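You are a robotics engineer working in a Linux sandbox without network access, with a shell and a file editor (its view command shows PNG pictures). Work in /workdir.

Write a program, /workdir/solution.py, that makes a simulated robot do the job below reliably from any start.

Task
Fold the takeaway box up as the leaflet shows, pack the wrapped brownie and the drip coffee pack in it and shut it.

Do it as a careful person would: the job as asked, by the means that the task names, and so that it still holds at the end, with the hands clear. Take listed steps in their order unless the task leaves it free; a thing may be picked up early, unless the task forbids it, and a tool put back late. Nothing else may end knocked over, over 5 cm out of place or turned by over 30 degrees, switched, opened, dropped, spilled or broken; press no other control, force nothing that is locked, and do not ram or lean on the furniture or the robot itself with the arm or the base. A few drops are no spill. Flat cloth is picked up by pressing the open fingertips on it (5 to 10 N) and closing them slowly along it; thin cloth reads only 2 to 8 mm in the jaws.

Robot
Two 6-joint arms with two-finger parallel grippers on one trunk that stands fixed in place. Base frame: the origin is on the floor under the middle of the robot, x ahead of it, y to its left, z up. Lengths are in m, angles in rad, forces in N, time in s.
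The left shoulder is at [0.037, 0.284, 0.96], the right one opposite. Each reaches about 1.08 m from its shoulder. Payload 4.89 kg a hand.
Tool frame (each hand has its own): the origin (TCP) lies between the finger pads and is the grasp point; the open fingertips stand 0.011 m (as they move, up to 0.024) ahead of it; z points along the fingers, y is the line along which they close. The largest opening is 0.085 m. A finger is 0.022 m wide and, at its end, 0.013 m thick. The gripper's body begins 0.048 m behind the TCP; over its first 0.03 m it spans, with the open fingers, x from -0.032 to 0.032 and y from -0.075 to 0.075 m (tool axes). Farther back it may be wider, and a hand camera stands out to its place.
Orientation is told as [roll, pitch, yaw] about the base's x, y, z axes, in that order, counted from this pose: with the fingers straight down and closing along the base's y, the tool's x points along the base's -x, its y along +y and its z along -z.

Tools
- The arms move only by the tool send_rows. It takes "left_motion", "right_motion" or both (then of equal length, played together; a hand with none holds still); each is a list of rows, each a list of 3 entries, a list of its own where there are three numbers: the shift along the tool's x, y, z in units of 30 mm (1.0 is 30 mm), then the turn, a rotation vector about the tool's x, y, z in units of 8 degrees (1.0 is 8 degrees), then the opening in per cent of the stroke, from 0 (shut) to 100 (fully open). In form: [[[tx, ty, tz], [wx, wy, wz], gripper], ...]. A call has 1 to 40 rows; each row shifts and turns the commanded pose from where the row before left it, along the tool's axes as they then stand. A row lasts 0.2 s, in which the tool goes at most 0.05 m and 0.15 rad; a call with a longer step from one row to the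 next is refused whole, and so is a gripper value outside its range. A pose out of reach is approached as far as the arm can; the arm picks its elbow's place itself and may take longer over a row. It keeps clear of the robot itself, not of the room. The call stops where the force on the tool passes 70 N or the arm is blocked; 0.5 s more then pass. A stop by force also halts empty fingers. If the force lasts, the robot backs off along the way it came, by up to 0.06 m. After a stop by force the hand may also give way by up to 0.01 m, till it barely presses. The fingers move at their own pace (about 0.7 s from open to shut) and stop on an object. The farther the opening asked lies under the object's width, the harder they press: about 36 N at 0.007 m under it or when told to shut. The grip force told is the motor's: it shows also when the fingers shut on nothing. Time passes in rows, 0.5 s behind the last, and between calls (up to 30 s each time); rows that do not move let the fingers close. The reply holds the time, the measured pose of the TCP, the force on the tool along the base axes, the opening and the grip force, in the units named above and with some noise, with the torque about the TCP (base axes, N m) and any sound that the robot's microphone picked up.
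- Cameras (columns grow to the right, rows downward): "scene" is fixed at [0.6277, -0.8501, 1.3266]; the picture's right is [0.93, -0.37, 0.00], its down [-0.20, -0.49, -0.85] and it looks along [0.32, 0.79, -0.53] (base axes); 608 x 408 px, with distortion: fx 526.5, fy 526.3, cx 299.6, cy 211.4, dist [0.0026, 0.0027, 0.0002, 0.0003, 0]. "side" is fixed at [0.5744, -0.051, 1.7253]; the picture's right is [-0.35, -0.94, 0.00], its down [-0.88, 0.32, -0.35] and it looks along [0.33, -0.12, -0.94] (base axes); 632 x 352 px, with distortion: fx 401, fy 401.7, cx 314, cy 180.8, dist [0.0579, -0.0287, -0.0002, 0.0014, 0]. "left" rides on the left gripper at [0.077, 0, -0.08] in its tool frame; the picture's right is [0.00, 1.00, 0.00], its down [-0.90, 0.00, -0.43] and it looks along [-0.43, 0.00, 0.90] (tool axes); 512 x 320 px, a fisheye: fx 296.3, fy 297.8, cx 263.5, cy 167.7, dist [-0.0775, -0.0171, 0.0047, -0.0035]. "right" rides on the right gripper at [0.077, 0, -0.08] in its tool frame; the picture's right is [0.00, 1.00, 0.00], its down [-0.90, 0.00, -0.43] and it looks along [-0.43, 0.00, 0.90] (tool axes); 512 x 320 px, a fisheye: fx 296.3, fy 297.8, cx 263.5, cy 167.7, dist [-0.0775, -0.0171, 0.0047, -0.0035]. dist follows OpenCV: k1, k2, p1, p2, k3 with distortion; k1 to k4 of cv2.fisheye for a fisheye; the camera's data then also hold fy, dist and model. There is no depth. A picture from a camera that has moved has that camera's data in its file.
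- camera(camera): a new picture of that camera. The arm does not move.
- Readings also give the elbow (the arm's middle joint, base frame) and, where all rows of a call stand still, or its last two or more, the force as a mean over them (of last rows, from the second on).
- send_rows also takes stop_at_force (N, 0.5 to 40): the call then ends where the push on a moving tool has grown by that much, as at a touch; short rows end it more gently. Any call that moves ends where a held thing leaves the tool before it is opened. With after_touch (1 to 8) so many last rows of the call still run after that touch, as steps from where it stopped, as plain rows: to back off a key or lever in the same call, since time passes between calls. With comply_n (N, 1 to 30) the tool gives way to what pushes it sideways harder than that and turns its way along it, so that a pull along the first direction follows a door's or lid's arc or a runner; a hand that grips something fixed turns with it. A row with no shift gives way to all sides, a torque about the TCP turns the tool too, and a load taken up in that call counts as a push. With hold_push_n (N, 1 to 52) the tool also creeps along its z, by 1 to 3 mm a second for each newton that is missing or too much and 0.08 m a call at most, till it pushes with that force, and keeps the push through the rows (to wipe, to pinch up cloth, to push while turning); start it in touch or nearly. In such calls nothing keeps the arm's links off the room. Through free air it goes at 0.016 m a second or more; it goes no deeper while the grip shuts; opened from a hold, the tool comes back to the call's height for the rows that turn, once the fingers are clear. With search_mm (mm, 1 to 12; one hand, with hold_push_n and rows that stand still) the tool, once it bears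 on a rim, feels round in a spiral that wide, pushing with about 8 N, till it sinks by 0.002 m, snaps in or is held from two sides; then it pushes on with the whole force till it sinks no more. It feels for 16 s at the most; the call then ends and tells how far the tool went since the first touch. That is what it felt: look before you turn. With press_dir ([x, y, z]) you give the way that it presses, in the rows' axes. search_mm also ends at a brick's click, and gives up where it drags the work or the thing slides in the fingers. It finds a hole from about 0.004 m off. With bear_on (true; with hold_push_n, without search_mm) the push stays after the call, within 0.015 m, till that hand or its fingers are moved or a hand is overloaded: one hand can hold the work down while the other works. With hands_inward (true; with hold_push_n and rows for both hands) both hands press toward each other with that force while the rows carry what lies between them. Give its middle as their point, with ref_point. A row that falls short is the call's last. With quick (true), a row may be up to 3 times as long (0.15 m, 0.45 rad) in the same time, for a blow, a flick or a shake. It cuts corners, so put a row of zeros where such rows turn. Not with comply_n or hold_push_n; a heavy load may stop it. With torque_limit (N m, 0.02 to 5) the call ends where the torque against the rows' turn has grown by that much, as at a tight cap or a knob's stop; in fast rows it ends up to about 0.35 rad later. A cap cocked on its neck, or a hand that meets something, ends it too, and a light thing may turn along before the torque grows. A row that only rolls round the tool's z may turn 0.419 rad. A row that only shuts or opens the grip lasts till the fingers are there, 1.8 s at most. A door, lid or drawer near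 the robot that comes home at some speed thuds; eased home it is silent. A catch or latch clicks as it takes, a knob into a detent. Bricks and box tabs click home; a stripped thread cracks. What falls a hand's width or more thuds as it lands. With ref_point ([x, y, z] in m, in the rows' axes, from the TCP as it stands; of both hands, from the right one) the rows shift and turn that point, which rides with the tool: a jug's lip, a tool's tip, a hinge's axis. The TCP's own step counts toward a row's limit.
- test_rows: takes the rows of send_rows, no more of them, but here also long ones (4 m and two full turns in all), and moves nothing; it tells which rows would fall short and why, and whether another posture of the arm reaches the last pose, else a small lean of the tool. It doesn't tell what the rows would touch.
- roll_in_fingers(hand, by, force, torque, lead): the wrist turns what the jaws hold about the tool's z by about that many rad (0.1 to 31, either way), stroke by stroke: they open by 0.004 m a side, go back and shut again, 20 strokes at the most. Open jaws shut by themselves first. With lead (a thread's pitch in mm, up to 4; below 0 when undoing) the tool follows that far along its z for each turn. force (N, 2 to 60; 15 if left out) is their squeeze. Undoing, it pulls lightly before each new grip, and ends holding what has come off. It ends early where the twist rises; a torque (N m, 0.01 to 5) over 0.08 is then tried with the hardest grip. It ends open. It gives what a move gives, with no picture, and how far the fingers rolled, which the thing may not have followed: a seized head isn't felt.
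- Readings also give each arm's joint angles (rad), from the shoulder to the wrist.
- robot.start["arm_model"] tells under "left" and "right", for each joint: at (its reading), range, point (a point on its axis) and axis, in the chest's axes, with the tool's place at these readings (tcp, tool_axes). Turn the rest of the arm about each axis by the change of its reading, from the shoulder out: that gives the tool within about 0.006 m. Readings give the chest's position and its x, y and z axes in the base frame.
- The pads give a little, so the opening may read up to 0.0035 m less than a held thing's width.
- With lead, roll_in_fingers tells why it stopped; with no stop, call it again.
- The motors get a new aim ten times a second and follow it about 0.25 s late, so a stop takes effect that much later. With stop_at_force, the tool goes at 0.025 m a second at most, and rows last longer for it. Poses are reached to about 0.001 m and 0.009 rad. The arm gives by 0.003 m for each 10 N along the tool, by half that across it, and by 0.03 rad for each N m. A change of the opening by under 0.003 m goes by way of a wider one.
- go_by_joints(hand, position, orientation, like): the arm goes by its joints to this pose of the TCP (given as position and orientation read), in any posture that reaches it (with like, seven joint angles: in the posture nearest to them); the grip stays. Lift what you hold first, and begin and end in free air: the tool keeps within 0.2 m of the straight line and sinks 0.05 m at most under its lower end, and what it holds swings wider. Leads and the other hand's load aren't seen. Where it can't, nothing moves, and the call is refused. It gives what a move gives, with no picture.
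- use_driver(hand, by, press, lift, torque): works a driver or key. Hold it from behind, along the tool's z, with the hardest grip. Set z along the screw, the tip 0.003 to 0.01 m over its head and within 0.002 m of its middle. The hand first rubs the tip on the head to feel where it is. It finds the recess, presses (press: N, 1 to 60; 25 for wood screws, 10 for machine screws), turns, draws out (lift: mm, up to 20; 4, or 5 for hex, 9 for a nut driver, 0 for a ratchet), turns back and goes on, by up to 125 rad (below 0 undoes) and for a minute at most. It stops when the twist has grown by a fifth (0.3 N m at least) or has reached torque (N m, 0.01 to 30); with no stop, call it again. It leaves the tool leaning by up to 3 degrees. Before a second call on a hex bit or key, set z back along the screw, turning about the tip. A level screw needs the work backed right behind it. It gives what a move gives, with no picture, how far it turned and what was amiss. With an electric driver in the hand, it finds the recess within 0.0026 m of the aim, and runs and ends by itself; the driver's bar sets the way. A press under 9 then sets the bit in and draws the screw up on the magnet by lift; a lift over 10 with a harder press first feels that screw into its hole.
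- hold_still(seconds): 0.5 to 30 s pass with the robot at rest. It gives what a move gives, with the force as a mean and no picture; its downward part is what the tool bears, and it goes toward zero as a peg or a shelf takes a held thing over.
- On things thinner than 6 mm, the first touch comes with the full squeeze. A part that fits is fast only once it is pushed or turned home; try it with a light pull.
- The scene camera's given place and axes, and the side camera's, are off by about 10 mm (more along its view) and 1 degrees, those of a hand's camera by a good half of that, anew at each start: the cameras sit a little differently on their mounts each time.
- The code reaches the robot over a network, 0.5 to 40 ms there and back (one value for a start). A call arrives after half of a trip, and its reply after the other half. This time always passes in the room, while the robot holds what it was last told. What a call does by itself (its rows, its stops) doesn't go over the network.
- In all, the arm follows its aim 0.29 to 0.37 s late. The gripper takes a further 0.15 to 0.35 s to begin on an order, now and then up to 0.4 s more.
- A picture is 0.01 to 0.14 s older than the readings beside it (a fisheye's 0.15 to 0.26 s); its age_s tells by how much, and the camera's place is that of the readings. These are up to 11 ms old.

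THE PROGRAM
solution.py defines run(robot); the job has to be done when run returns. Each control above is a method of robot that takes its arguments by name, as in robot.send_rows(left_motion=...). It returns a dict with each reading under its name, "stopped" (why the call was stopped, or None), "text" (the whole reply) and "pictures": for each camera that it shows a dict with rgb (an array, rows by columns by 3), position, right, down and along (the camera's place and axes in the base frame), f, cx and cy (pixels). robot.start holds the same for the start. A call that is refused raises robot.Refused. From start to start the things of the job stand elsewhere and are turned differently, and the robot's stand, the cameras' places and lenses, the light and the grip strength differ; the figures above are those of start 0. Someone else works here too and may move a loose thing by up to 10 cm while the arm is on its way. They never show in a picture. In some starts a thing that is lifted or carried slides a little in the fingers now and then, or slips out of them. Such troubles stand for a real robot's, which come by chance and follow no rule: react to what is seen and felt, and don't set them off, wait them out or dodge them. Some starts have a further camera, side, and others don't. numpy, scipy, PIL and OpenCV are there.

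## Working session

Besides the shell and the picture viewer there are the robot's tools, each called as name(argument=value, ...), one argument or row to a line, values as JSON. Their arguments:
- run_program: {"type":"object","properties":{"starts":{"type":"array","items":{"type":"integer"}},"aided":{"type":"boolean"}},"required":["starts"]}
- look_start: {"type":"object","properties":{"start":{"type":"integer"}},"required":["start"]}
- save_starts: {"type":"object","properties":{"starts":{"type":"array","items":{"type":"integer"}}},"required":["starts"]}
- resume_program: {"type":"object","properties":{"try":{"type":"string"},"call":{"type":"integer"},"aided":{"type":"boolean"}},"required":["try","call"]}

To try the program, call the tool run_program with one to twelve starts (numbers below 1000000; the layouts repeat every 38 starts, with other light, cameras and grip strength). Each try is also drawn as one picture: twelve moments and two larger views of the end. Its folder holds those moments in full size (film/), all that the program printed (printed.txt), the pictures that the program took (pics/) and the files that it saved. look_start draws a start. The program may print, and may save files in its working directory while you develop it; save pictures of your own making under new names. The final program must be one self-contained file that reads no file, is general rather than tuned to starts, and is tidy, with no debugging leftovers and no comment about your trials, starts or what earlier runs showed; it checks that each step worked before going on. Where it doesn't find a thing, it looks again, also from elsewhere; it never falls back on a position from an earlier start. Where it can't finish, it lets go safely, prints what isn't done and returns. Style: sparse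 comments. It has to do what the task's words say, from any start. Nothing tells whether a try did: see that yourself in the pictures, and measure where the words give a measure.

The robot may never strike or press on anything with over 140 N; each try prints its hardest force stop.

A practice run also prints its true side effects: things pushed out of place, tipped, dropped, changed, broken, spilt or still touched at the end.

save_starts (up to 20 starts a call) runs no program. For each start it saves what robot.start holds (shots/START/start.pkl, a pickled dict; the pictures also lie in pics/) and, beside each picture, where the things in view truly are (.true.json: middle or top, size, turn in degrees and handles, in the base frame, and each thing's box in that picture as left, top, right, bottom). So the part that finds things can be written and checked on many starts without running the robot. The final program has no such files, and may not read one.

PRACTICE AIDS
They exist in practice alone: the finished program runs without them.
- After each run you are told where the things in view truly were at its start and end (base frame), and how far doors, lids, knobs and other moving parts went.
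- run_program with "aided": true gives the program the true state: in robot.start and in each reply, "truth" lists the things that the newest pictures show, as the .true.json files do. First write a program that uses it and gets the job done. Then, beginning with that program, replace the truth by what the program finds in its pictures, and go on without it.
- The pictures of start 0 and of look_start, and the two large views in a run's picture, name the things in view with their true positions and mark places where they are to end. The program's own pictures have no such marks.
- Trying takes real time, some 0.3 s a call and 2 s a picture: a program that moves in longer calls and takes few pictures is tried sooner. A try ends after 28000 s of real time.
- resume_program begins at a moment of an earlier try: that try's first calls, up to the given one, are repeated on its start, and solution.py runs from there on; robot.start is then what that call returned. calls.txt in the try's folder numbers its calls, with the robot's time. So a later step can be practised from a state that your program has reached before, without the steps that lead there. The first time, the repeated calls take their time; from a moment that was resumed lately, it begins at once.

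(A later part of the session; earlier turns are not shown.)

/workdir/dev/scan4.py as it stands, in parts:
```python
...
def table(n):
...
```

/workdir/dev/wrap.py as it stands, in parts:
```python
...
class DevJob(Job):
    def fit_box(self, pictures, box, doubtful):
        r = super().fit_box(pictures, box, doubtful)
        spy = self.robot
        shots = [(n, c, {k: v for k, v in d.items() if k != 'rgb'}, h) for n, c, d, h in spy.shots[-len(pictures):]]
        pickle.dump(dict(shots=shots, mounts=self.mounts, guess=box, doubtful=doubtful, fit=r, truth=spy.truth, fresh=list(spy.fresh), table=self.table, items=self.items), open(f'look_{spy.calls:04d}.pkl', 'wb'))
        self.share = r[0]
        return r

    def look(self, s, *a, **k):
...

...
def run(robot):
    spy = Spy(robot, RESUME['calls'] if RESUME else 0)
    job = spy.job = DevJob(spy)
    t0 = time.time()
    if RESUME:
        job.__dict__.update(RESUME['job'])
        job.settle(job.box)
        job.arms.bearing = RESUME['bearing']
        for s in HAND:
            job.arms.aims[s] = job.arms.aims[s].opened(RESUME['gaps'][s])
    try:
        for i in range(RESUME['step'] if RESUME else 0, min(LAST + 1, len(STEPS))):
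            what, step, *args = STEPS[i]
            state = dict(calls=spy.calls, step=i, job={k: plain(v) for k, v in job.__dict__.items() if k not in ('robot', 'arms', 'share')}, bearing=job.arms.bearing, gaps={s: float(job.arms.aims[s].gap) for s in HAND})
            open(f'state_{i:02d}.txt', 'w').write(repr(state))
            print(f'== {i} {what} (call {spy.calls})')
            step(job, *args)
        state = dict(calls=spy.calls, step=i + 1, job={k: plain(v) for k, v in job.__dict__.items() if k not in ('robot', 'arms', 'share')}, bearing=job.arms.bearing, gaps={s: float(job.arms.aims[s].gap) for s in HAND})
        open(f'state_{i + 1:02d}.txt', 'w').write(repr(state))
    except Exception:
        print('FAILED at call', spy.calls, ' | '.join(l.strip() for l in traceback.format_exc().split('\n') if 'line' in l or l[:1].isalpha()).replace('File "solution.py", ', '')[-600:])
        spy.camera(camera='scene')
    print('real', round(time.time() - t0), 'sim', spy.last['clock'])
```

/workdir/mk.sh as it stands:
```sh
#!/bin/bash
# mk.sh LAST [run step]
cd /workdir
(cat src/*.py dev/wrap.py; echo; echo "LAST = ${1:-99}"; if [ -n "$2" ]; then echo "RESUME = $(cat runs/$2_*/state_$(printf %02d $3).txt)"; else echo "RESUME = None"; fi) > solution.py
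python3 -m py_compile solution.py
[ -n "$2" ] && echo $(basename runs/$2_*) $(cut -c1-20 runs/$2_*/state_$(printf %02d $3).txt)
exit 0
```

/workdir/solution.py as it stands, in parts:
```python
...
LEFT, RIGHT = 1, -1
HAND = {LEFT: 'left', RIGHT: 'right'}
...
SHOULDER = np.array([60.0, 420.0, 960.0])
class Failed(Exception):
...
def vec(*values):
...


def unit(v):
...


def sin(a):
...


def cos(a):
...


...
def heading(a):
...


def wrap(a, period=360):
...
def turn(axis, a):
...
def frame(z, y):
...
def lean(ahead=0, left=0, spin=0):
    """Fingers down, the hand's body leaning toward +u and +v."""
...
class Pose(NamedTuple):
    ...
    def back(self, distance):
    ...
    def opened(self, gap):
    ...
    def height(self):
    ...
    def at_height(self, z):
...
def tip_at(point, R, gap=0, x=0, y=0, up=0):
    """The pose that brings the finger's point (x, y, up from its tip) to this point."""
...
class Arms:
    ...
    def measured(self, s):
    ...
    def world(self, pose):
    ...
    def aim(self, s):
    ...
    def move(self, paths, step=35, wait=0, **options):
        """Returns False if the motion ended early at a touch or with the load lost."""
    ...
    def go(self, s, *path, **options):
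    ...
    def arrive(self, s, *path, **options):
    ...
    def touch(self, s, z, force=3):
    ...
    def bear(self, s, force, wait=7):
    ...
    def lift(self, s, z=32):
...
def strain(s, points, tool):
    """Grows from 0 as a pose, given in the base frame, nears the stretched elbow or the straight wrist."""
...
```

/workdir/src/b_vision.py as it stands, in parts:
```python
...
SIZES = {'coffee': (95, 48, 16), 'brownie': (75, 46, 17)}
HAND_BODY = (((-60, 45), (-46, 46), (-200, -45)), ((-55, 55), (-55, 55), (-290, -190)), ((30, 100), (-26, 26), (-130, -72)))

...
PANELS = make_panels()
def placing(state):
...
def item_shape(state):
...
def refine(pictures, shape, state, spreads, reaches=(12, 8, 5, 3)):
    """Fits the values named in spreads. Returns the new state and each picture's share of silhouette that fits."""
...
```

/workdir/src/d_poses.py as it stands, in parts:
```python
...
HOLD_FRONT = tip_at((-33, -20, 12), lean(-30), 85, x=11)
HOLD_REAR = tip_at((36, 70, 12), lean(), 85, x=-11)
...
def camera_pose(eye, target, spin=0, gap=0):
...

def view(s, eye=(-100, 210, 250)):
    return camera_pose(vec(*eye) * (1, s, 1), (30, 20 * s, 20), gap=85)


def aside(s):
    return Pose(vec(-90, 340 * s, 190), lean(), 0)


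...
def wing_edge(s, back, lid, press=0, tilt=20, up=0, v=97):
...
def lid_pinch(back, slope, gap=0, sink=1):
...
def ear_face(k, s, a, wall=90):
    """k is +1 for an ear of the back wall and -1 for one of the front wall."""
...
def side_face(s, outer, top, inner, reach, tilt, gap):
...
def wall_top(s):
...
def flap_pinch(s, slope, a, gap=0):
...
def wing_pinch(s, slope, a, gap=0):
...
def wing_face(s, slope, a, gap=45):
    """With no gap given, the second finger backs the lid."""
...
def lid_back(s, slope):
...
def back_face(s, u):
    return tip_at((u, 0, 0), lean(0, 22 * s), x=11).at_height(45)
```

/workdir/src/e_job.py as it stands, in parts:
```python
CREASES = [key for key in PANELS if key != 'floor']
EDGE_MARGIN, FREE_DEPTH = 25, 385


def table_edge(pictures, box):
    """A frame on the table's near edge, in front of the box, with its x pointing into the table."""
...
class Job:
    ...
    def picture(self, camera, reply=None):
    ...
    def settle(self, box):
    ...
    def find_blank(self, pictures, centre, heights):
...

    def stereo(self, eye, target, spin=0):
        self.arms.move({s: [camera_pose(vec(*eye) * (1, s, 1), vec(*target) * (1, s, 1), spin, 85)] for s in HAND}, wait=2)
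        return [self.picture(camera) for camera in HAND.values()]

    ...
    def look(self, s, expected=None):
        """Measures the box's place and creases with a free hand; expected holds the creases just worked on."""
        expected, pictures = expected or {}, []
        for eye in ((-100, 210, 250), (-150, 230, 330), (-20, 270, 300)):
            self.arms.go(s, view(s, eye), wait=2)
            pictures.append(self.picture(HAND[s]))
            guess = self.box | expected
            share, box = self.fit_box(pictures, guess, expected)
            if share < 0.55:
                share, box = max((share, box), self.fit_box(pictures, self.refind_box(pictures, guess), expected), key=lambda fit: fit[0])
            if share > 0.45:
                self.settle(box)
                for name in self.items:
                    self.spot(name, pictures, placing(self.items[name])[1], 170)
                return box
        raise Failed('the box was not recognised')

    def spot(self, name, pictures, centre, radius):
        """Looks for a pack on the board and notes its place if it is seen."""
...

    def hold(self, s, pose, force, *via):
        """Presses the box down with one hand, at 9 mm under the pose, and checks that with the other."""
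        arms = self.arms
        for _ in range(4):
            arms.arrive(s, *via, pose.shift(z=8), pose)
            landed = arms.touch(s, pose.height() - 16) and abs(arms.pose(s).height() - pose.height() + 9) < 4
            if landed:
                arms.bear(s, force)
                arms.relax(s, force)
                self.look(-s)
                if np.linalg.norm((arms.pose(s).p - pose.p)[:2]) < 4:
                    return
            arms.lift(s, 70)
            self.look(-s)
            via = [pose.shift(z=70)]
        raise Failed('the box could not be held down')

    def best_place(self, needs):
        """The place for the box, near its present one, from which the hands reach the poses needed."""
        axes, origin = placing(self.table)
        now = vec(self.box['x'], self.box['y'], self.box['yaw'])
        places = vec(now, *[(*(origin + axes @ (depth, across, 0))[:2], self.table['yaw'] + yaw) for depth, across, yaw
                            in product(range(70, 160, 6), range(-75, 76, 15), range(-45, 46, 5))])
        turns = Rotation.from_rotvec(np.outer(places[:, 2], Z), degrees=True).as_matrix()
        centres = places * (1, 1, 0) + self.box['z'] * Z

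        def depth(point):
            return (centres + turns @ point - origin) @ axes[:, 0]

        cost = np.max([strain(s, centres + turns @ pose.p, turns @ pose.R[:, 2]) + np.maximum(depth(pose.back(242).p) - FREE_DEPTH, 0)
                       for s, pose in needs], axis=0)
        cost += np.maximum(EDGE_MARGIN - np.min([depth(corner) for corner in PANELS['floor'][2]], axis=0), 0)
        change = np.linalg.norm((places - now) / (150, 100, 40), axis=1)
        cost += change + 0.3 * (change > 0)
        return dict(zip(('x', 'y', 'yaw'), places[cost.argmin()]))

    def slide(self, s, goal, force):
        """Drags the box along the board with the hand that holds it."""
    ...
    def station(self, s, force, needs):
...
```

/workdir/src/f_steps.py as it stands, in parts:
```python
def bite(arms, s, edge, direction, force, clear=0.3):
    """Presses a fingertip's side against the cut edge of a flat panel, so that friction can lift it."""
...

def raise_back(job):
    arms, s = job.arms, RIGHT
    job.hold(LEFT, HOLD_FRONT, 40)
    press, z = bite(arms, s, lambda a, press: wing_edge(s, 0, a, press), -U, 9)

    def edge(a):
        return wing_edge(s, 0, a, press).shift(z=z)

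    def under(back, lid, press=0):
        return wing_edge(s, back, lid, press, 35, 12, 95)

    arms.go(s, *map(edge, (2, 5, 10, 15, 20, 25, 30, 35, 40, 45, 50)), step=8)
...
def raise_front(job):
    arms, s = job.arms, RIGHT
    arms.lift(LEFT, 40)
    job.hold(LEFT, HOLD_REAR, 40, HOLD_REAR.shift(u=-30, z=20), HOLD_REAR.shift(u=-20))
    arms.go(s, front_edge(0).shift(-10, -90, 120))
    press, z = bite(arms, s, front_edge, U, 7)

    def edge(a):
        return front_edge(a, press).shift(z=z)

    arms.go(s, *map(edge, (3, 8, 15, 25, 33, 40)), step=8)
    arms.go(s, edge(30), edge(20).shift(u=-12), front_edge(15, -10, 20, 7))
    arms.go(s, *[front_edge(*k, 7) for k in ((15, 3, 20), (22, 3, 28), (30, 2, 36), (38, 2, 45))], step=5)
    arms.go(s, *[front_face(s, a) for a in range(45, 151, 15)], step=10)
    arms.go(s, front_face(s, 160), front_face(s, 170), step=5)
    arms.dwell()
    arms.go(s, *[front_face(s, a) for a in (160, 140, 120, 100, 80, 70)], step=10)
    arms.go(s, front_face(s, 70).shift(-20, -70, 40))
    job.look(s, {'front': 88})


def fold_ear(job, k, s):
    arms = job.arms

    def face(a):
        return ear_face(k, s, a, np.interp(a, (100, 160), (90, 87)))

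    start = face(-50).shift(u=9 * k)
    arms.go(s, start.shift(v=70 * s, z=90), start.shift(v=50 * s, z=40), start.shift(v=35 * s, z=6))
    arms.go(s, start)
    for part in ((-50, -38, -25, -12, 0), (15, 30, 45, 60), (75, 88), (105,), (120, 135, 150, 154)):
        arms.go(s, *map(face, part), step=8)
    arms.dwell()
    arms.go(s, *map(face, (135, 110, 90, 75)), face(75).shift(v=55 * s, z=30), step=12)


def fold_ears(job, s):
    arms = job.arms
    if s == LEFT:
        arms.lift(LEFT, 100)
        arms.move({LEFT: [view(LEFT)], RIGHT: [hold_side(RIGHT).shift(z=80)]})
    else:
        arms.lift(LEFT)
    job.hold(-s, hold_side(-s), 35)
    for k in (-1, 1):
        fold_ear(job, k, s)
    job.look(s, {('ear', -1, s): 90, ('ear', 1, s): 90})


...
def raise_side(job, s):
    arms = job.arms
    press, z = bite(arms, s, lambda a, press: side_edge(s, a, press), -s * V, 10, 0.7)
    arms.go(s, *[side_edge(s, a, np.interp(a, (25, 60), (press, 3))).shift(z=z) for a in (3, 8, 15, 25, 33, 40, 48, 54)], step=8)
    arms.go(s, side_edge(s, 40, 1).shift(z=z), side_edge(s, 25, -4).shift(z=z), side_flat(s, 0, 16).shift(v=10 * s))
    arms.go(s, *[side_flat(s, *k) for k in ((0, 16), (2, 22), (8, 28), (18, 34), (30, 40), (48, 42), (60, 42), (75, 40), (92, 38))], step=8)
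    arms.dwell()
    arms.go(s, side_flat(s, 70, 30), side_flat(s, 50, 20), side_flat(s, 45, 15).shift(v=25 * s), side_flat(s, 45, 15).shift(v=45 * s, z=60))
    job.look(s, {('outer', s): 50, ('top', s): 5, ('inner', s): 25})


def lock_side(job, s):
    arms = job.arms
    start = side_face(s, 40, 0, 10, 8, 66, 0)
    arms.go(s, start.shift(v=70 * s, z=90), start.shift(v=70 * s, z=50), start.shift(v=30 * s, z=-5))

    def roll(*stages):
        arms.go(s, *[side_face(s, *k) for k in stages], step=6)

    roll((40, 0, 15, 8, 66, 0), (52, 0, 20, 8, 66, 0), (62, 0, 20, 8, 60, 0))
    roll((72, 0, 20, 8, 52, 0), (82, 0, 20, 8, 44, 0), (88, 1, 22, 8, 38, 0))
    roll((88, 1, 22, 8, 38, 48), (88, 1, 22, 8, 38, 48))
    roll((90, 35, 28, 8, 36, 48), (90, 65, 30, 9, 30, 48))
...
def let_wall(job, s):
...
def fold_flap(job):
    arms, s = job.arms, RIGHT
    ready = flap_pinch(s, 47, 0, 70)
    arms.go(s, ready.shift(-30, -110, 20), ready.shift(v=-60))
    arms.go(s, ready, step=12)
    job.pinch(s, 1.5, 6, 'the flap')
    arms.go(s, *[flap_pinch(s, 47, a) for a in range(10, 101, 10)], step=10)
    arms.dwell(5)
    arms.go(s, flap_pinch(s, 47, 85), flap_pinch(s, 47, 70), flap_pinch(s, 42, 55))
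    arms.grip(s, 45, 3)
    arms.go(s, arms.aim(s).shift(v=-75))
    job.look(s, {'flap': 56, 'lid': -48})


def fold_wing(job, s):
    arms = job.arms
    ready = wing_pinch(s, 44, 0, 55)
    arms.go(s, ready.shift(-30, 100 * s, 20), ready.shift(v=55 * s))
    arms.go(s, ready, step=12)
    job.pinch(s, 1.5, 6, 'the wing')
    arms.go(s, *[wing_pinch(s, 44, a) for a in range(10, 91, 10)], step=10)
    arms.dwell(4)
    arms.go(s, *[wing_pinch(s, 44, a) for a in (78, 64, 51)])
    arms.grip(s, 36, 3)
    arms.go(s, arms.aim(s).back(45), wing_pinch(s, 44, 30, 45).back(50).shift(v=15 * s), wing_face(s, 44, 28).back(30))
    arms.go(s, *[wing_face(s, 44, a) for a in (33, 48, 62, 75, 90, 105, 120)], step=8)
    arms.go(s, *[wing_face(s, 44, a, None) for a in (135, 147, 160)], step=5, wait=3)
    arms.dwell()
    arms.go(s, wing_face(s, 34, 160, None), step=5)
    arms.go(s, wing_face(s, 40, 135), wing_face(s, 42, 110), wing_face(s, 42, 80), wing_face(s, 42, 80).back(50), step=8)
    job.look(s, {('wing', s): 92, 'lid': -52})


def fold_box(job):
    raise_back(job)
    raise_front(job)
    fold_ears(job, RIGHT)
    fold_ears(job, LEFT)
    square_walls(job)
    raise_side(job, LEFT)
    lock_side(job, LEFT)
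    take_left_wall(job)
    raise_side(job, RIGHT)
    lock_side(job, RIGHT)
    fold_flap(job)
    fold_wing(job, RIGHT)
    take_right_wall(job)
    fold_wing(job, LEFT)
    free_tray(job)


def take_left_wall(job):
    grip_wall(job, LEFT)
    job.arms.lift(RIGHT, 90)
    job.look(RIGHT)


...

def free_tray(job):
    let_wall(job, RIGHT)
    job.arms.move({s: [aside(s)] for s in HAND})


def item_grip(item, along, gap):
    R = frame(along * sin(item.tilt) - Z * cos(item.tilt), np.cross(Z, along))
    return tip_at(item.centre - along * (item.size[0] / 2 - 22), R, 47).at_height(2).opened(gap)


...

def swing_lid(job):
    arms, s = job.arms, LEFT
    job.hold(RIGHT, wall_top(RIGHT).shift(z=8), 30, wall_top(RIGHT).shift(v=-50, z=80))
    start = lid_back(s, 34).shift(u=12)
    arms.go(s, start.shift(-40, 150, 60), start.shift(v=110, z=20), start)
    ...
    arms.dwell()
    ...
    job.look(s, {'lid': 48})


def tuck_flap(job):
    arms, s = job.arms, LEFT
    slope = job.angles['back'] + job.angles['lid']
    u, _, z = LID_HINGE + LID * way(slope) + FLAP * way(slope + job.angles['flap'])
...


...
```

```bash
cd /workdir; python - <<'E'
p='src/e_job.py'; t=open(p).read()
t=t.replace("EDGE_MARGIN, FREE_DEPTH = 25, 385\n","EDGE_MARGIN = 25\nVIEWS = ((-100, 210, 250), (-150, 230, 330), (-20, 270, 300))\n")
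a=t.index("    def stereo("); b=t.index("    def fit_box(")
t=t[:a]+'''    def strain(self, s, pose):
        pose = self.arms.world(pose)
        return strain(s, pose.p, pose.R[:, 2], self.table)

    def vantage(self, s, eye, target, spin=0):
        """The camera's pose, drawn toward the table's edge as far as the arm needs it."""
        inward = self.arms.axes.T @ heading(self.table['yaw'])
        poses = [camera_pose(eye - back * inward, target, spin, 85) for back in range(0, 241, 30)]
        return min(poses, key=lambda pose: max(self.strain(s, pose), 0.3))

    def view(self, s, eye=VIEWS[0]):
        return self.vantage(s, vec(*eye) * (1, s, 1), (30, 20 * s, 20))

    def stereo(self, eye, target, spin=0):
        """Pictures from both hands, mirrored but for the spin."""
        shift = spin / 2 * V
        self.arms.move({s: [self.vantage(s, vec(*eye) * (1, s, 1) + shift - 110 * heading(spin),
                                         vec(*target) * (1, s, 1) + shift, spin)] for s in HAND}, wait=2)
        return [self.picture(camera) for camera in HAND.values()]

    def survey(self):
        """Finds the blank and the table's edge, and calibrates the hands' cameras on the blank."""
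        arms, start = self.arms, self.robot.start
        pictures = [self.picture(camera, start) for camera in start['pictures']]
        for attempt in range(4):
            score, box = self.find_blank(pictures, (750, 0), range(600, 901, 20))
            if score > 0.6:
                self.table = table_edge(pictures, box)
                arms.axes, arms.origin = placing(self.table)[0], placing(box)[1] + 68 * heading(box['yaw'])
                pictures = self.stereo((-80, 200, 330), (-10, 110, 0))
                for spin in (55, -55):
                    pictures += self.stereo((-30, 115, 250), (-20, 100, 0), spin)
                pictures += self.stereo((-60, 210, 250), (-40, 20, 0))
                box = self.find_blank(pictures, arms.origin, box['z'] + np.arange(-30, 31, 10))[1]
                box, shares = refine(pictures, box_shape, box, {'x': 20, 'y': 20, 'z': 20, 'yaw': 8} | MOUNT_SPREADS, (25, 16, 10, 6, 4, 3))
                if min(shares) > 0.55:
                    self.mounts = {key: box.pop(key) for key in MOUNT_SPREADS}
                    self.table = table_edge(pictures, box)
                    self.settle(box | {'yaw': wrap(box['yaw'])})
                    for name in SIZES:
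                        self.spot(name, pictures, arms.origin, 560)
                    return
            arms.axes, arms.origin = np.eye(3), np.zeros(3)
            arms.move({s: [Pose(vec(480, 200 * s - 80, 1000), lean(-20, spin=30 * (attempt - 1)), 85)] for s in HAND}, wait=2)
            pictures = [self.picture(camera) for camera in start['pictures']]
        raise Failed('the blank was not found')

'''+t[b:]
t=t.replace("VIEWS = (","MOUNT_SPREADS = {(camera, i): spread for camera in HAND.values() for i, spread in enumerate((5, 5, 5, 0.6, 0.6, 0.6, 0.5))}\nVIEWS = (",1)
t=t.replace("""        for eye in ((-100, 210, 250), (-150, 230, 330), (-20, 270, 300)):
            self.arms.go(s, view(s, eye), wait=2)""","""        for eye in VIEWS:
            self.arms.go(s, self.view(s, eye), wait=2)""")
t=t.replace("""        places = vec(now, *[(*(origin + axes @ (depth, across, 0))[:2], self.table['yaw'] + yaw) for depth, across, yaw
                            in product(range(70, 160, 6), range(-75, 76, 15), range(-45, 46, 5))])""","""        places = vec(now, *[(*(origin + axes @ (depth, across, 0))[:2], self.table['yaw'] + yaw) for depth, across, yaw
                            in product(range(70, 160, 6), range(-120, 121, 15), range(-50, 41, 5))])""")
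a=t.index("\n        def depth(point):"); b=t.index("        change = np.linalg.norm((places")
t=t[:a]+'''        depths = [(centres + turns @ corner - origin) @ axes[:, 0] for corner in PANELS['floor'][2]]
        cost = np.max([strain(s, centres + turns @ pose.p, turns @ pose.R[:, 2], self.table) for s, pose in needs], axis=0)
        cost += np.maximum(EDGE_MARGIN - np.min(depths, axis=0), 0)
'''+t[b:]
t=t.replace("(150, 100, 40)","(200, 100, 50)")
t=t.replace('''    def hold(self, s, pose, force, *via):''','''    def seek(self, s, name):
        """Finds a pack from above where it was last seen, else anywhere around the box."""
        arms = self.arms
        places = [arms.axes.T @ (placing(self.items[name])[1] - arms.origin)] if name in self.items else []
        for place in places + [vec(170, 240 * s, 0), vec(30, 300 * s, 0)]:
            arms.go(s, self.vantage(s, place + (-170, 0, 270), place), wait=2)
            if self.spot(name, [self.picture(HAND[s])], arms.origin + arms.axes @ place, 300):
                return True
        return False

    def hold(self, s, pose, force, *via):''')
t=t.replace('''            if landed:
                arms.bear(s, force)''','''            if landed:
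                print('touch height', round(arms.pose(s).height() - pose.height() + 12, 2), 'true', round(arms.measured(s).height() - 748, 2))
                arms.bear(s, force)
                print('bear height true', round(arms.measured(s).height() - 748, 2))''')
open(p,'w').write(t)

p='src/d_poses.py'; t=open(p).read()
a=t.index("def view("); b=t.index("def aside(")
t=t[:a]+t[b:]
t=t.replace("return Pose(vec(-90, 340 * s, 190), lean(), 0)","return Pose(vec(-110, 260 * s, 150), lean(), 85)")
t+='''def back_needs():
    return [(RIGHT, pose) for pose in (lid_pinch(22, 62), lid_pinch(75, 48), lid_pinch(75, 48).shift(-10, -90, 10))]


def wall_needs():
    needs = [(LEFT, wing_edge(LEFT, 78, -45, -20, 35, 16).shift(v=v)) for v in (0, 70)]
    for s in HAND:
        needs += [(s, ear_face(1, s, -50).shift(9, 60 * s, 60)), (s, side_face(s, 40, 0, 10, 8, 66, 0).shift(v=70 * s, z=70))]
    return needs


def wing_needs(s):
    return [(s, wing_face(s, 44, 28).back(30))] + [(s, flap_pinch(s, 47, 0).shift(v=60 * s))] * (s == RIGHT)


def lid_needs():
    return [(LEFT, lid_back(LEFT, 34).shift(12, v, 20)) for v in (0, 110)] + [(RIGHT, wall_top(RIGHT).shift(z=60))]


'''
t=t.replace("    return tip_at((u, 0, 0), lean(0, 22 * s), x=11).at_height(45)\n\n\n\n\n","    return tip_at((u, 0, 0), lean(0, 22 * s), x=11).at_height(45)\n\n\n")
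open(p,'w').write(t)

p='src/f_steps.py'; t=open(p).read()
t=t.replace('''def raise_back(job):
    arms, s = job.arms, RIGHT
    job.hold(LEFT, HOLD_FRONT, 40)
''','''def turn_blank(job):
    goal = job.best_place(back_needs())
    swing = goal['yaw'] - job.box['yaw']
    if abs(swing) > 55:
        pose = tip_at((0, 0, 12), lean(spin=swing / 2), 85)
        job.hold(LEFT, pose, 20, pose.shift(z=70))
        job.slide(LEFT, goal, 20)
        job.arms.lift(LEFT, 70)
        job.look(RIGHT)


def raise_back(job):
    arms, s = job.arms, RIGHT
    job.hold(LEFT, HOLD_FRONT, 40, HOLD_FRONT.shift(z=60))
    job.station(LEFT, 40, back_needs())
    clear_way(job, s)
''')
t=t.replace("""    arms.lift(LEFT, 40)
    job.hold(LEFT, HOLD_REAR, 40, HOLD_REAR.shift(u=-30, z=20), HOLD_REAR.shift(u=-20))
""","""    job.station(LEFT, 40, wall_needs())
    arms.lift(LEFT, 40)
    job.hold(LEFT, HOLD_REAR, 40, HOLD_REAR.shift(u=-30, z=20), HOLD_REAR.shift(u=-20))
""")
t=t.replace("LEFT: [view(LEFT)]","LEFT: [job.view(LEFT)]")
t=t.replace("""    for k in (-1, 1):
        fold_ear(job, k, s)""","""    clear_way(job, s)
    for k in (-1, 1):
        fold_ear(job, k, s)""")
t=t.replace("arms.go(s, start.shift(v=70 * s, z=90), start.shift(v=50 * s, z=40), start.shift(v=35 * s, z=6))","arms.go(s, start.shift(v=60 * s, z=60), start.shift(v=50 * s, z=35), start.shift(v=35 * s, z=6))")
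t=t.replace("arms.go(s, start.shift(v=70 * s, z=90), start.shift(v=70 * s, z=50), start.shift(v=30 * s, z=-5))","arms.go(s, start.shift(v=70 * s, z=70), start.shift(v=70 * s, z=45), start.shift(v=30 * s, z=-5))")
t=t.replace("""    press, z = bite(arms, s, lambda a, press: side_edge""","""    clear_way(job, s)
    press, z = bite(arms, s, lambda a, press: side_edge""")
t=t.replace("""    ready = flap_pinch(s, 47, 0, 70)
""","""    job.station(LEFT, 12, wing_needs(s))
    ready = flap_pinch(s, 47, 0, 70)
""")
t=t.replace("""    ready = wing_pinch(s, 44, 0, 55)
""","""    job.station(-s, 12, wing_needs(s))
    ready = wing_pinch(s, 44, 0, 55)
""")
a=t.index("def fold_box("); b=t.index("def take_left_wall(")
t=t[:a]+t[b:]
t=t.replace("""def free_tray(job):
    let_wall(job, RIGHT)
""","""def free_tray(job):
    job.station(RIGHT, 12, lid_needs())
    let_wall(job, RIGHT)
""")
t=t.replace("job.angles[","job.box[")
a=t.index("def item_grip("); b=t.index("def swing_lid(")
t=t[:a]+'''def on_board(job, name):
    """A pack's middle and the direction of its length, in the box's frame."""
    item, arms = job.items[name], job.arms
    return arms.axes.T @ (placing(item)[1] - arms.origin), item['yaw'] - job.box['yaw']


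def pack_corners(name, middle, yaw):
    return middle + item_shape({'x': 0, 'y': 0, 'z': 0, 'yaw': yaw, 'size': SIZES[name]})[0]


def in_way(name, middle, yaw, margin=0):
    """Whether a pack lies where the hands work low over the board."""
    corners = pack_corners(name, middle, yaw)[:4]
    rim = np.linspace(corners, np.roll(corners, 1, axis=0), 5).reshape(-1, 3)
    return any(((rim[:, 0] > near - margin) & (rim[:, 0] < far + margin) & (np.abs(rim[:, 1]) < width + margin)).any()
               for near, far, width in ((-115, 115, 240), (-20, 20, 305), (0, 240, 140)))


def best_grip(job, s, name, middle, yaw):
    """The easier grip of a pack's two ends, with its strain."""
    shoulder = job.arms.axes.T @ (SHOULDER * (1, s, 1) - job.arms.origin)
    grips = [item_grip(name, middle, along) for along in (heading(yaw), -heading(yaw)) if along @ unit(middle - shoulder) > -0.3]
    return min(((job.strain(s, grip.shift(z=45)) + 0.1 * np.linalg.norm(grip.p - shoulder) / 50, grip) for grip in grips), key=lambda pair: pair[0])


def best_shove(job, s, name, fault):
    """The start and end of a push along the board after which fault(middle, yaw) is least."""
    (middle, yaw), (axes, origin), options = on_board(job, name), placing(job.table), []
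    for bearing, distance in product(range(0, 360, 20), (30, 55, 80, 110)):
        push, goal = heading(bearing), middle + distance * heading(bearing)
        depth, across, _ = ((job.arms.origin + pack_corners(name, goal, yaw) @ job.arms.axes.T - origin) @ axes).T
        cost = fault(goal, yaw) + distance / 100 + max(30 - depth.min(), depth.max() - 415, np.abs(across).max() - 365, 0) / 5
        rear = ((pack_corners(name, middle, yaw) - middle) @ push).min()
        for tilt in (0, 20, 40):
            R = lean(-tilt, spin=0)
            start = tip_at(middle + (rear - 21 - tilt / 4) * push, turn(Z, wrap(bearing, 180)) @ R, 30).at_height(5)
            end = start.shift(*(distance + 10) * push)
            crowding = max(190 - abs(start.p[1]), 0) / 10 * (start.p[0] < 200)
            options.append((cost + crowding + tilt / 100 + job.strain(s, start.shift(z=45)) + job.strain(s, end), start, end))
    return min(options, key=lambda option: option[0])[1:]


def approach(job, s, name, plan):
    """Hovers over the first pose of plan() until the pack is seen to lie as planned, then returns the plan."""
    arms = job.arms
    for _ in range(6):
        before, pose = placing(job.items[name])[1], plan()[0]
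        arms.arrive(s, *[pose.shift(z=100)] * int(np.linalg.norm(arms.aim(s).p - pose.p) > 90), pose.shift(z=40), wait=1)
        if job.spot(name, [job.picture(HAND[s])], before, 160):
            if np.linalg.norm(placing(job.items[name])[1] - before) < 12:
                return plan()
        else:
            arms.go(s, pose.shift(z=100))
            if not job.seek(s, name):
                break
    raise Failed(f'the {name} was not found')


def shove(job, s, name, fault):
    arms = job.arms
    start, end = approach(job, s, name, lambda: best_shove(job, s, name, fault))
    arms.go(s, start.shift(z=40))
    arms.go(s, start.shift(z=22))
    if not arms.touch(s, 5):
        arms.go(s, end, step=5, stop_at_force=6)
    arms.go(s, arms.aim(s).shift(*6 * unit(start.p - end.p)), arms.aim(s).shift(z=100))
    job.seek(s, name)


def clear_way(job, s):
    for name in list(job.items):
        for _ in range(3):
            middle, yaw = on_board(job, name)
            if middle[1] * s > 0 and in_way(name, middle, yaw):
                shove(job, s, name, lambda middle, yaw: 5 * in_way(name, middle, yaw, 15))


def item_grip(name, middle, along):
    """The hand leans back along the pack, so that the pack's far end hangs low under an upright hand."""
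    tilt = GRIP_TILTS[name]
    R = frame(along * sin(tilt) - Z * cos(tilt), np.cross(Z, along))
    return tip_at(middle - along * (SIZES[name][0] / 2 - 22), R, 47).at_height(2).opened(75)


def item_place(s, z, gap):
    return tip_at((0, 14 * s, z), lean(spin=-90 * s), 47).opened(gap)


def pack(job, name):
    arms, width = job.arms, SIZES[name][1]
    if name not in job.items and not any(job.seek(s, name) for s in HAND):
        raise Failed(f'the {name} was not found')
    s = LEFT if on_board(job, name)[0][1] > 0 else RIGHT
    job.seek(s, name)
    for _ in range(3):
        if job.strain(s, best_grip(job, s, name, *on_board(job, name))[1]) > 1:
            shove(job, s, name, lambda middle, yaw: 3 * job.strain(s, best_grip(job, s, name, middle, yaw)[1]))
    grip, = approach(job, s, name, lambda: best_grip(job, s, name, *on_board(job, name))[1:])
    arms.go(s, grip.shift(z=25))
    arms.go(s, grip, step=5, stop_at_force=4)
    gap = width - 5
    arms.grip(s, gap, 5)
    print('grip', arms.gap(s), arms.last[HAND[s] + '_grasp_force'])
    arms.carrying = True
    held, over = grip.opened(gap), item_place(s, 125, gap)
    beside = over.shift(v=140 * s)
    half_way = Pose((held.p + beside.p) / 2 * (1, 1, 0) + 105 * Z, lean(), gap)
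    arms.arrive(s, held.shift(z=35), half_way, beside, over, item_place(s, 85, gap), step=25)
    print('grip', arms.gap(s), arms.last[HAND[s] + '_grasp_force'])
    job.picture(HAND[s])
    arms.go(s, item_place(s, 47, gap), step=4, stop_at_force=2.5)
    arms.carrying = False
    arms.grip(s, width + 4, 5)
    arms.go(s, arms.aim(s).shift(z=6), step=6)
    arms.grip(s, 30)
    arms.go(s, arms.aim(s).shift(z=90))
    job.picture(HAND[s])
    del job.items[name]
    job.look(s)
    arms.go(s, aside(s))


'''+t[b:]
open(p,'w').write(t)
p='src/b_vision.py'; t=open(p).read()
t=t.replace("HAND_BODY =","GRIP_TILTS = {'coffee': 28, 'brownie': 18}\nHAND_BODY =",1)
open(p,'w').write(t)
E
cat > src/g_run.py <<'E'
STEPS = (('find the blank', lambda job: job.survey()),
         ('turn the blank', turn_blank),
         ('raise the back wall', raise_back),
         ('raise the front wall', raise_front),
         ('fold the right ears', fold_ears, RIGHT),
         ('fold the left ears', fold_ears, LEFT),
         ('square the walls', square_walls),
         ('raise the left side', raise_side, LEFT),
         ('lock the left side', lock_side, LEFT),
         ('take the left wall', take_left_wall),
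         ('raise the right side', raise_side, RIGHT),
         ('lock the right side', lock_side, RIGHT),
         ('fold the flap', fold_flap),
         ('fold the right wing', fold_wing, RIGHT),
         ('take the right wall', take_right_wall),
         ('fold the left wing', fold_wing, LEFT),
         ('free the tray', free_tray),
         ('pack the coffee', pack, 'coffee'),
         ('pack the brownie', pack, 'brownie'),
         ('swing the lid', swing_lid),
         ('tuck the flap', tuck_flap),
         ('square the box', square_box))
E
python - <<'E'
p='/workdir/dev/wrap.py'; t=open(p).read()
t=t.replace("""' | '.join(l.strip() for l in traceback.format_exc().split('\\n') if 'line' in l or l[:1].isalpha()).replace('File "solution.py", ', '')[-600:])""","""repr(err)[:300], [f'{f.name}:{f.lineno}' for f in traceback.extract_tb(err.__traceback__)][1:])""").replace("except Exception:","except Exception as err:")
open(p,'w').write(t)
E
./mk.sh; python -m pyflakes solution.py 2>/dev/null | head; grep -n "back_face(s, u)" -A6 src/d_poses.py | cat -A | cut -c1-50 | head -8
```

```text
150:def back_face(s, u):$
151-    return tip_at((u, 0, 0), lean(0, 22 * s), 
152-$
153-$
154-def back_needs():$
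155-    return [(RIGHT, pose) for pose in (lid_pin
156-$
```

run_program(
  starts=[2,16],
  aided=true,
)

```text
start 2: the program ran to its end; ended at 71 s after 43 calls; force stops 0; side effects: takeaway box is still touched; picture: runs/065_start2/film.png
truly, at the start (base frame, m): takeaway box middle [0.75, -0.04, 0.749], turned -90.0 degrees; wrapped brownie middle [0.855, 0.251, 0.756], turned 109.0 degrees; takeaway box inside top [0.754, -0.04, 0.751], turned -90.0 degrees; drip coffee pack middle [0.904, -0.25, 0.756], turned -167.0 degrees; takeaway box left inner wall middle [0.75, 0.141, 0.749], turned to -0.0 degrees (shut 90.0, open 0.0); takeaway box left wall top middle [0.75, 0.11, 0.749], turned to -0.0 degrees (shut 90.0, open 0.0); takeaway box left front ear middle [0.679, 0.064, 0.749], turned to -0.0 degrees (shut 90.0, open 0.0); takeaway box right inner wall middle [0.75, -0.221, 0.749], turned to -0.0 degrees (shut 90.0, open 0.0); takeaway box left outer wall middle [0.75, 0.078, 0.749], turned to 0.0 degrees (shut 90.0, open 0.0); takeaway box right front ear middle [0.679, -0.144, 0.749], turned to -0.0 degrees (shut 90.0, open 0.0); takeaway box right wall top middle [0.75, -0.19, 0.749], turned to -0.0 degrees (shut 90.0, open 0.0); takeaway box right outer wall middle [0.75, -0.158, 0.749], turned to 0.0 degrees (shut 90.0, open 0.0); takeaway box left back ear middle [0.821, 0.064, 0.749], turned to 0.0 degrees (shut 90.0, open 0.0); takeaway box right back ear middle [0.821, -0.144, 0.749], turned to 0.0 degrees (shut 90.0, open 0.0); takeaway box front wall middle [0.677, -0.04, 0.749], turned to 0.0 degrees (shut 90.0, open 0.0); takeaway box left lid wing middle [0.894, 0.058, 0.749], turned to 0.0 degrees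 (shut 90.0, open 0.0)
truly, at the end (base frame, m): takeaway box middle [0.728, -0.04, 0.749], turned -97.0 degrees; wrapped brownie middle [0.855, 0.251, 0.756], turned 109.0 degrees; takeaway box inside top [0.732, -0.041, 0.751], turned -97.0 degrees; drip coffee pack middle [0.904, -0.25, 0.756], turned -167.0 degrees; takeaway box front wall middle [0.656, -0.032, 0.75], turned to 0.4 degrees (shut 90.0, open 0.0); takeaway box right lid wing middle [0.86, -0.154, 0.75], turned to 0.6 degrees (shut 90.0, open 0.0); takeaway box right front ear middle [0.645, -0.135, 0.75], turned to 0.1 degrees (shut 90.0, open 0.0); takeaway box back wall middle [0.801, -0.049, 0.749], turned to -0.0 degrees (shut 90.0, open 0.0); takeaway box right outer wall middle [0.715, -0.157, 0.75], turned to 0.2 degrees (shut 90.0, open 0.0); takeaway box lid middle [0.872, -0.057, 0.75], turned to 0.0 degrees (shut 90.0, open 0.0); takeaway box right back ear middle [0.787, -0.152, 0.749], turned to 0.0 degrees (shut 90.0, open 0.0); takeaway box left front ear middle [0.669, 0.071, 0.75], turned to 0.1 degrees (shut 90.0, open 0.0); box board middle [0.835, -0.04, 0.744], turned -90.0 degrees; takeaway box tuck flap middle [0.939, -0.065, 0.75], turned to 0.0 degrees (shut 90.0, open 0.0); takeaway box left outer wall middle [0.742, 0.076, 0.75], turned to 0.4 degrees (shut 90.0, open 0.0); takeaway box right wall top middle [0.711, -0.189, 0.75], turned to 0.1 degrees (shut 90.0, open 0.0)
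truly, parts that move: takeaway box left inner wall turns from 90 (shut) to 0 (open) degrees: -0 at the start, -0 to -0 on the way, -0 at the end; takeaway box left wall top turns from 90 (shut) to 0 (open) degrees: -0 at the start, -0 to 0.1 on the way, 0.1 at the end; takeaway box left front ear turns from 90 (shut) to 0 (open) degrees: -0 at the start, -0 to 0.1 on the way, 0.1 at the end; takeaway box right inner wall turns from 90 (shut) to 0 (open) degrees: -0 at the start, -0 to 0.1 on the way, 0.1 at the end; takeaway box left outer wall turns from 90 (shut) to 0 (open) degrees: 0 at the start, 0 to 0.4 on the way, 0.4 at the end; takeaway box right front ear turns from 90 (shut) to 0 (open) degrees: -0 at the start, -0 to 0.1 on the way, 0.1 at the end; takeaway box right wall top turns from 90 (shut) to 0 (open) degrees: -0 at the start, -0 to 0.1 on the way, 0.1 at the end; takeaway box right outer wall turns from 90 (shut) to 0 (open) degrees: 0 at the start, 0 to 0.2 on the way, 0.2 at the end
== 0 find the blank (call 0)
#12 t=15 survey at 751,-40,0 err [0.8, 0.0, 1.9, 0.2] cof[3, 0, 0] bro[-1, 1, -1] 
table {'x': 616, 'y': -40, 'z': 750, 'yaw': 0} mounts [0.3, -0.8, -6.5, -0.3, 0.4, -0.6, -0.1, 3.0, 2.9, 3.1, 0.2, -0.0, 0.4, 0.0] ['coffee', 'brownie']
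== 1 turn the blank (call 12)
== 2 raise the back wall (call 12)
touch height 0.96 true 2.89
bear height true 2.11
#19 t=30 look 0.87 at 751,-40,0 err [1.4, -0.0, 1.9, 0.1] cof[3, 0, 0] bro[-1, 1, -1] 
#24 t=36 look 0.86 at 730,-40,-6 err [1.8, 0.5, 1.9, -0.1] cof[3, 0, 0] bro[-1, 1, -1] 
#38 t=62 look 0.84 at 729,-40,-6 err [1.1, -0.3, 1.9, 0.5] cof[3, 0, 0] bro[-1, 1, -1] 
FAILED at call 42 Failed('the lid was missed') ['raise_back:860', 'pinch:811']
real 127 sim 70.9

start 16: the program ran to its end; ended at 360 s after 173 calls; force stops 0; side effects: takeaway box is still touched; takeaway box right side is still touched; takeaway box left side is still touched; takeaway box left inner is still touched; picture: runs/065_start16/film.png
truly, at the start (base frame, m): takeaway box middle [0.8, 0.01, 0.749], turned -90.0 degrees; wrapped brownie middle [1.013, 0.208, 0.756], turned -128.0 degrees; takeaway box inside top [0.804, 0.01, 0.751], turned -90.0 degrees; drip coffee pack middle [0.921, -0.247, 0.756], turned 37.0 degrees; takeaway box left inner wall middle [0.8, 0.191, 0.749], turned to -0.0 degrees (shut 90.0, open 0.0); takeaway box left wall top middle [0.8, 0.16, 0.749], turned to -0.0 degrees (shut 90.0, open 0.0); takeaway box left front ear middle [0.729, 0.114, 0.749], turned to -0.0 degrees (shut 90.0, open 0.0); takeaway box left outer wall middle [0.8, 0.128, 0.749], turned to 0.0 degrees (shut 90.0, open 0.0); takeaway box left back ear middle [0.871, 0.114, 0.749], turned to 0.0 degrees (shut 90.0, open 0.0); takeaway box right front ear middle [0.729, -0.094, 0.749], turned to -0.0 degrees (shut 90.0, open 0.0); takeaway box front wall middle [0.727, 0.01, 0.749], turned to 0.0 degrees (shut 90.0, open 0.0); takeaway box left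 lid wing middle [0.944, 0.108, 0.749], turned to 0.0 degrees (shut 90.0, open 0.0); takeaway box right inner wall middle [0.8, -0.171, 0.749], turned to -0.0 degrees (shut 90.0, open 0.0); takeaway box right wall top middle [0.8, -0.14, 0.749], turned to -0.0 degrees (shut 90.0, open 0.0); takeaway box right outer wall middle [0.8, -0.108, 0.749], turned to 0.0 degrees (shut 90.0, open 0.0); takeaway box back wall middle [0.873, 0.01, 0.749], turned to -0.0 degrees (shut 90.0, open 0.0)
truly, at the end (base frame, m): takeaway box middle [0.751, 0.014, 0.749], turned -99.0 degrees; wrapped brownie middle [1.013, 0.208, 0.756], turned -128.0 degrees; takeaway box inside top [0.755, 0.013, 0.751], turned -99.0 degrees; drip coffee pack middle [0.921, -0.247, 0.756], turned 37.0 degrees; takeaway box left inner wall middle [0.763, 0.089, 0.781], turned to 86.4 degrees (shut 90.0, open 0.0); takeaway box left outer wall middle [0.765, 0.102, 0.779], turned to 88.9 degrees (shut 90.0, open 0.0); takeaway box left wall top middle [0.765, 0.099, 0.808], turned to 81.2 degrees (shut 90.0, open 0.0); takeaway box left back ear middle [0.791, 0.094, 0.777], turned to 89.2 degrees (shut 90.0, open 0.0); takeaway box right back ear middle [0.763, -0.074, 0.777], turned to 89.3 degrees (shut 90.0, open 0.0); takeaway box right outer wall middle [0.732, -0.102, 0.749], turned to -0.1 degrees (shut 90.0, open 0.0); takeaway box right wall top middle [0.727, -0.134, 0.749], turned to 0.7 degrees (shut 90.0, open 0.0); takeaway box right front ear middle [0.664, -0.077, 0.75], turned to 0.1 degrees (shut 90.0, open 0.0); takeaway box left front ear middle [0.697, 0.128, 0.75], turned to 0.1 degrees (shut 90.0, open 0.0); takeaway box left lid wing middle [0.838, 0.099, 0.84], turned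 to 1.4 degrees (shut 90.0, open 0.0); takeaway box back wall middle [0.795, 0.007, 0.779], turned to 88.0 degrees (shut 90.0, open 0.0); takeaway box right inner wall middle [0.722, -0.165, 0.75], turned to 0.0 degrees (shut 90.0, open 0.0)
truly, parts that move: takeaway box left inner wall turns from 90 (shut) to 0 (open) degrees: -0 at the start, -0 to 86.4 on the way, 86.4 at the end; takeaway box left wall top turns from 90 (shut) to 0 (open) degrees: -0 at the start, -0 to 99 on the way, 81.2 at the end; takeaway box left front ear turns from 90 (shut) to 0 (open) degrees: -0 at the start, -0 to 0.1 on the way, 0.1 at the end; takeaway box left outer wall turns from 90 (shut) to 0 (open) degrees: 0 at the start, -0.1 to 90.6 on the way, 88.9 at the end; takeaway box left back ear turns from 90 (shut) to 0 (open) degrees: 0 at the start, -55.6 to 150.3 on the way, 89.2 at the end; takeaway box right front ear turns from 90 (shut) to 0 (open) degrees: -0 at the start, -0 to 0.2 on the way, 0.1 at the end; takeaway box front wall turns from 90 (shut) to 0 (open) degrees: 0 at the start, 0 to 5.3 on the way, 0.1 at the end; takeaway box left lid wing turns from 90 (shut) to 0 (open) degrees: 0 at the start, 0 to 4 on the way, 1.4 at the end
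== 0 find the blank (call 0)
#12 t=17 survey at 800,10,0 err [0.4, 0.3, 1.7, 0.1] cof[3, 0, 0] bro[4, 5, -1] 
table {'x': 665, 'y': 10, 'z': 750, 'yaw': 0} mounts [5.2, 3.1, 2.6, 0.7, -0.3, -0.5, -0.3, 3.7, 9.0, 3.3, -0.1, 0.3, 0.2, -0.2] ['coffee', 'brownie']
== 1 turn the blank (call 12)
== 2 raise the back wall (call 12)
touch height 1.11 true 2.85
bear height true 1.79
#19 t=31 look 0.84 at 802,11,0 err [1.7, 0.5, 1.7, 0.1] cof[3, 0, 0] bro[4, 5, -1] 
#24 t=39 look 0.71 at 758,11,-11 err [0.3, 0.0, 1.7, -0.2] cof[3, 0, 0] bro[4, 5, -1] 
#37 t=63 look 0.61 at 757,11,-12 err [0.1, 0.1, 1.7, 0.3] cof[3, 0, 0] bro[4, 5, -1] back=21/22 lid=39/38
#49 t=98 look 0.35 at 760,10,-12 err [3.0, -0.2, 1.7, -0.1] cof[3, 0, 0] bro[4, 5, -1] back=83/77 lid=-44/-38 eBL=0/-30 eBR=0/-29
== 3 raise the front wall (call 49)
#54 t=106 look 0.24 at 755,12,-10 err [2.3, 0.2, 1.7, -0.1] cof[3, 0, 0] bro[4, 5, -1] back=82/77 lid=-44/-39 eBL=0/-29 eBR=0/-29
touch height 1.03 true 2.77
bear height true 1.8
#63 t=119 look 0.07 at 753,12,-10 err [0.9, -0.5, 1.7, 0.3] cof[3, 0, 0] bro[4, 5, -1] back=79/77 lid=-42/-39 eBL=0/-29 eBR=0/-29
#80 t=154 look 0.15 at 753,12,-9 err [0.1, 0.2, 1.7, 0.6] cof[3, 0, 0] bro[4, 5, -1] back=78/77 lid=-41/-39 eBL=0/-29 eBR=0/-29
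== 4 fold the right ears (call 80)
touch height 0.84 true 2.58
bear height true 1.92
#89 t=166 look 0.12 at 753,12,-9 err [0.5, 0.5, 1.7, -0.3] cof[3, 0, 0] bro[4, 5, -1] back=78/77 lid=-40/-39 eBL=0/-29 eBR=0/-29
#109 t=215 look 0.62 at 752,13,-9 err [0.4, 0.7, 1.7, -0.2] cof[3, 0, 0] bro[4, 5, -1] back=78/78 lid=-40/-39 eBL=0/-29 eBR=89/89
== 5 fold the left ears (call 109)
touch height 1.06 true 2.8
bear height true 2.02
#118 t=230 look 0.48 at 752,13,-9 err [0.7, -0.3, 1.7, 0.0] cof[3, 0, 0] bro[4, 5, -1] back=78/78 lid=-39/-39 eBL=0/-29 eBR=89/89
#138 t=279 look 0.60 at 752,13,-9 err [0.7, 0.3, 1.7, 0.1] cof[3, 0, 0] bro[4, 5, -1] back=78/77 lid=-40/-39 eBL=89/89 eBR=89/89
== 6 square the walls (call 138)
#146 t=298 look 0.60 at 751,13,-9 err [0.1, -1.0, 1.7, -0.0] cof[3, 0, 0] bro[4, 5, -1] back=89/88 lid=-38/-38 eBL=88/89 eBR=89/89
== 7 raise the left side (call 146)
#159 t=332 look 0.63 at 751,13,-9 err [0.2, -1.3, 1.7, -0.4] cof[3, 0, 0] bro[4, 5, -1] back=88/88 lid=-39/-38 eBL=87/? oL=48/? iL=24/19 eBR=89/89
== 8 lock the left side (call 159)
FAILED at call 172 Failed('the doubled side wall was missed') ['lock_side:968', 'pinch:811']
real 691 sim 359.7
```

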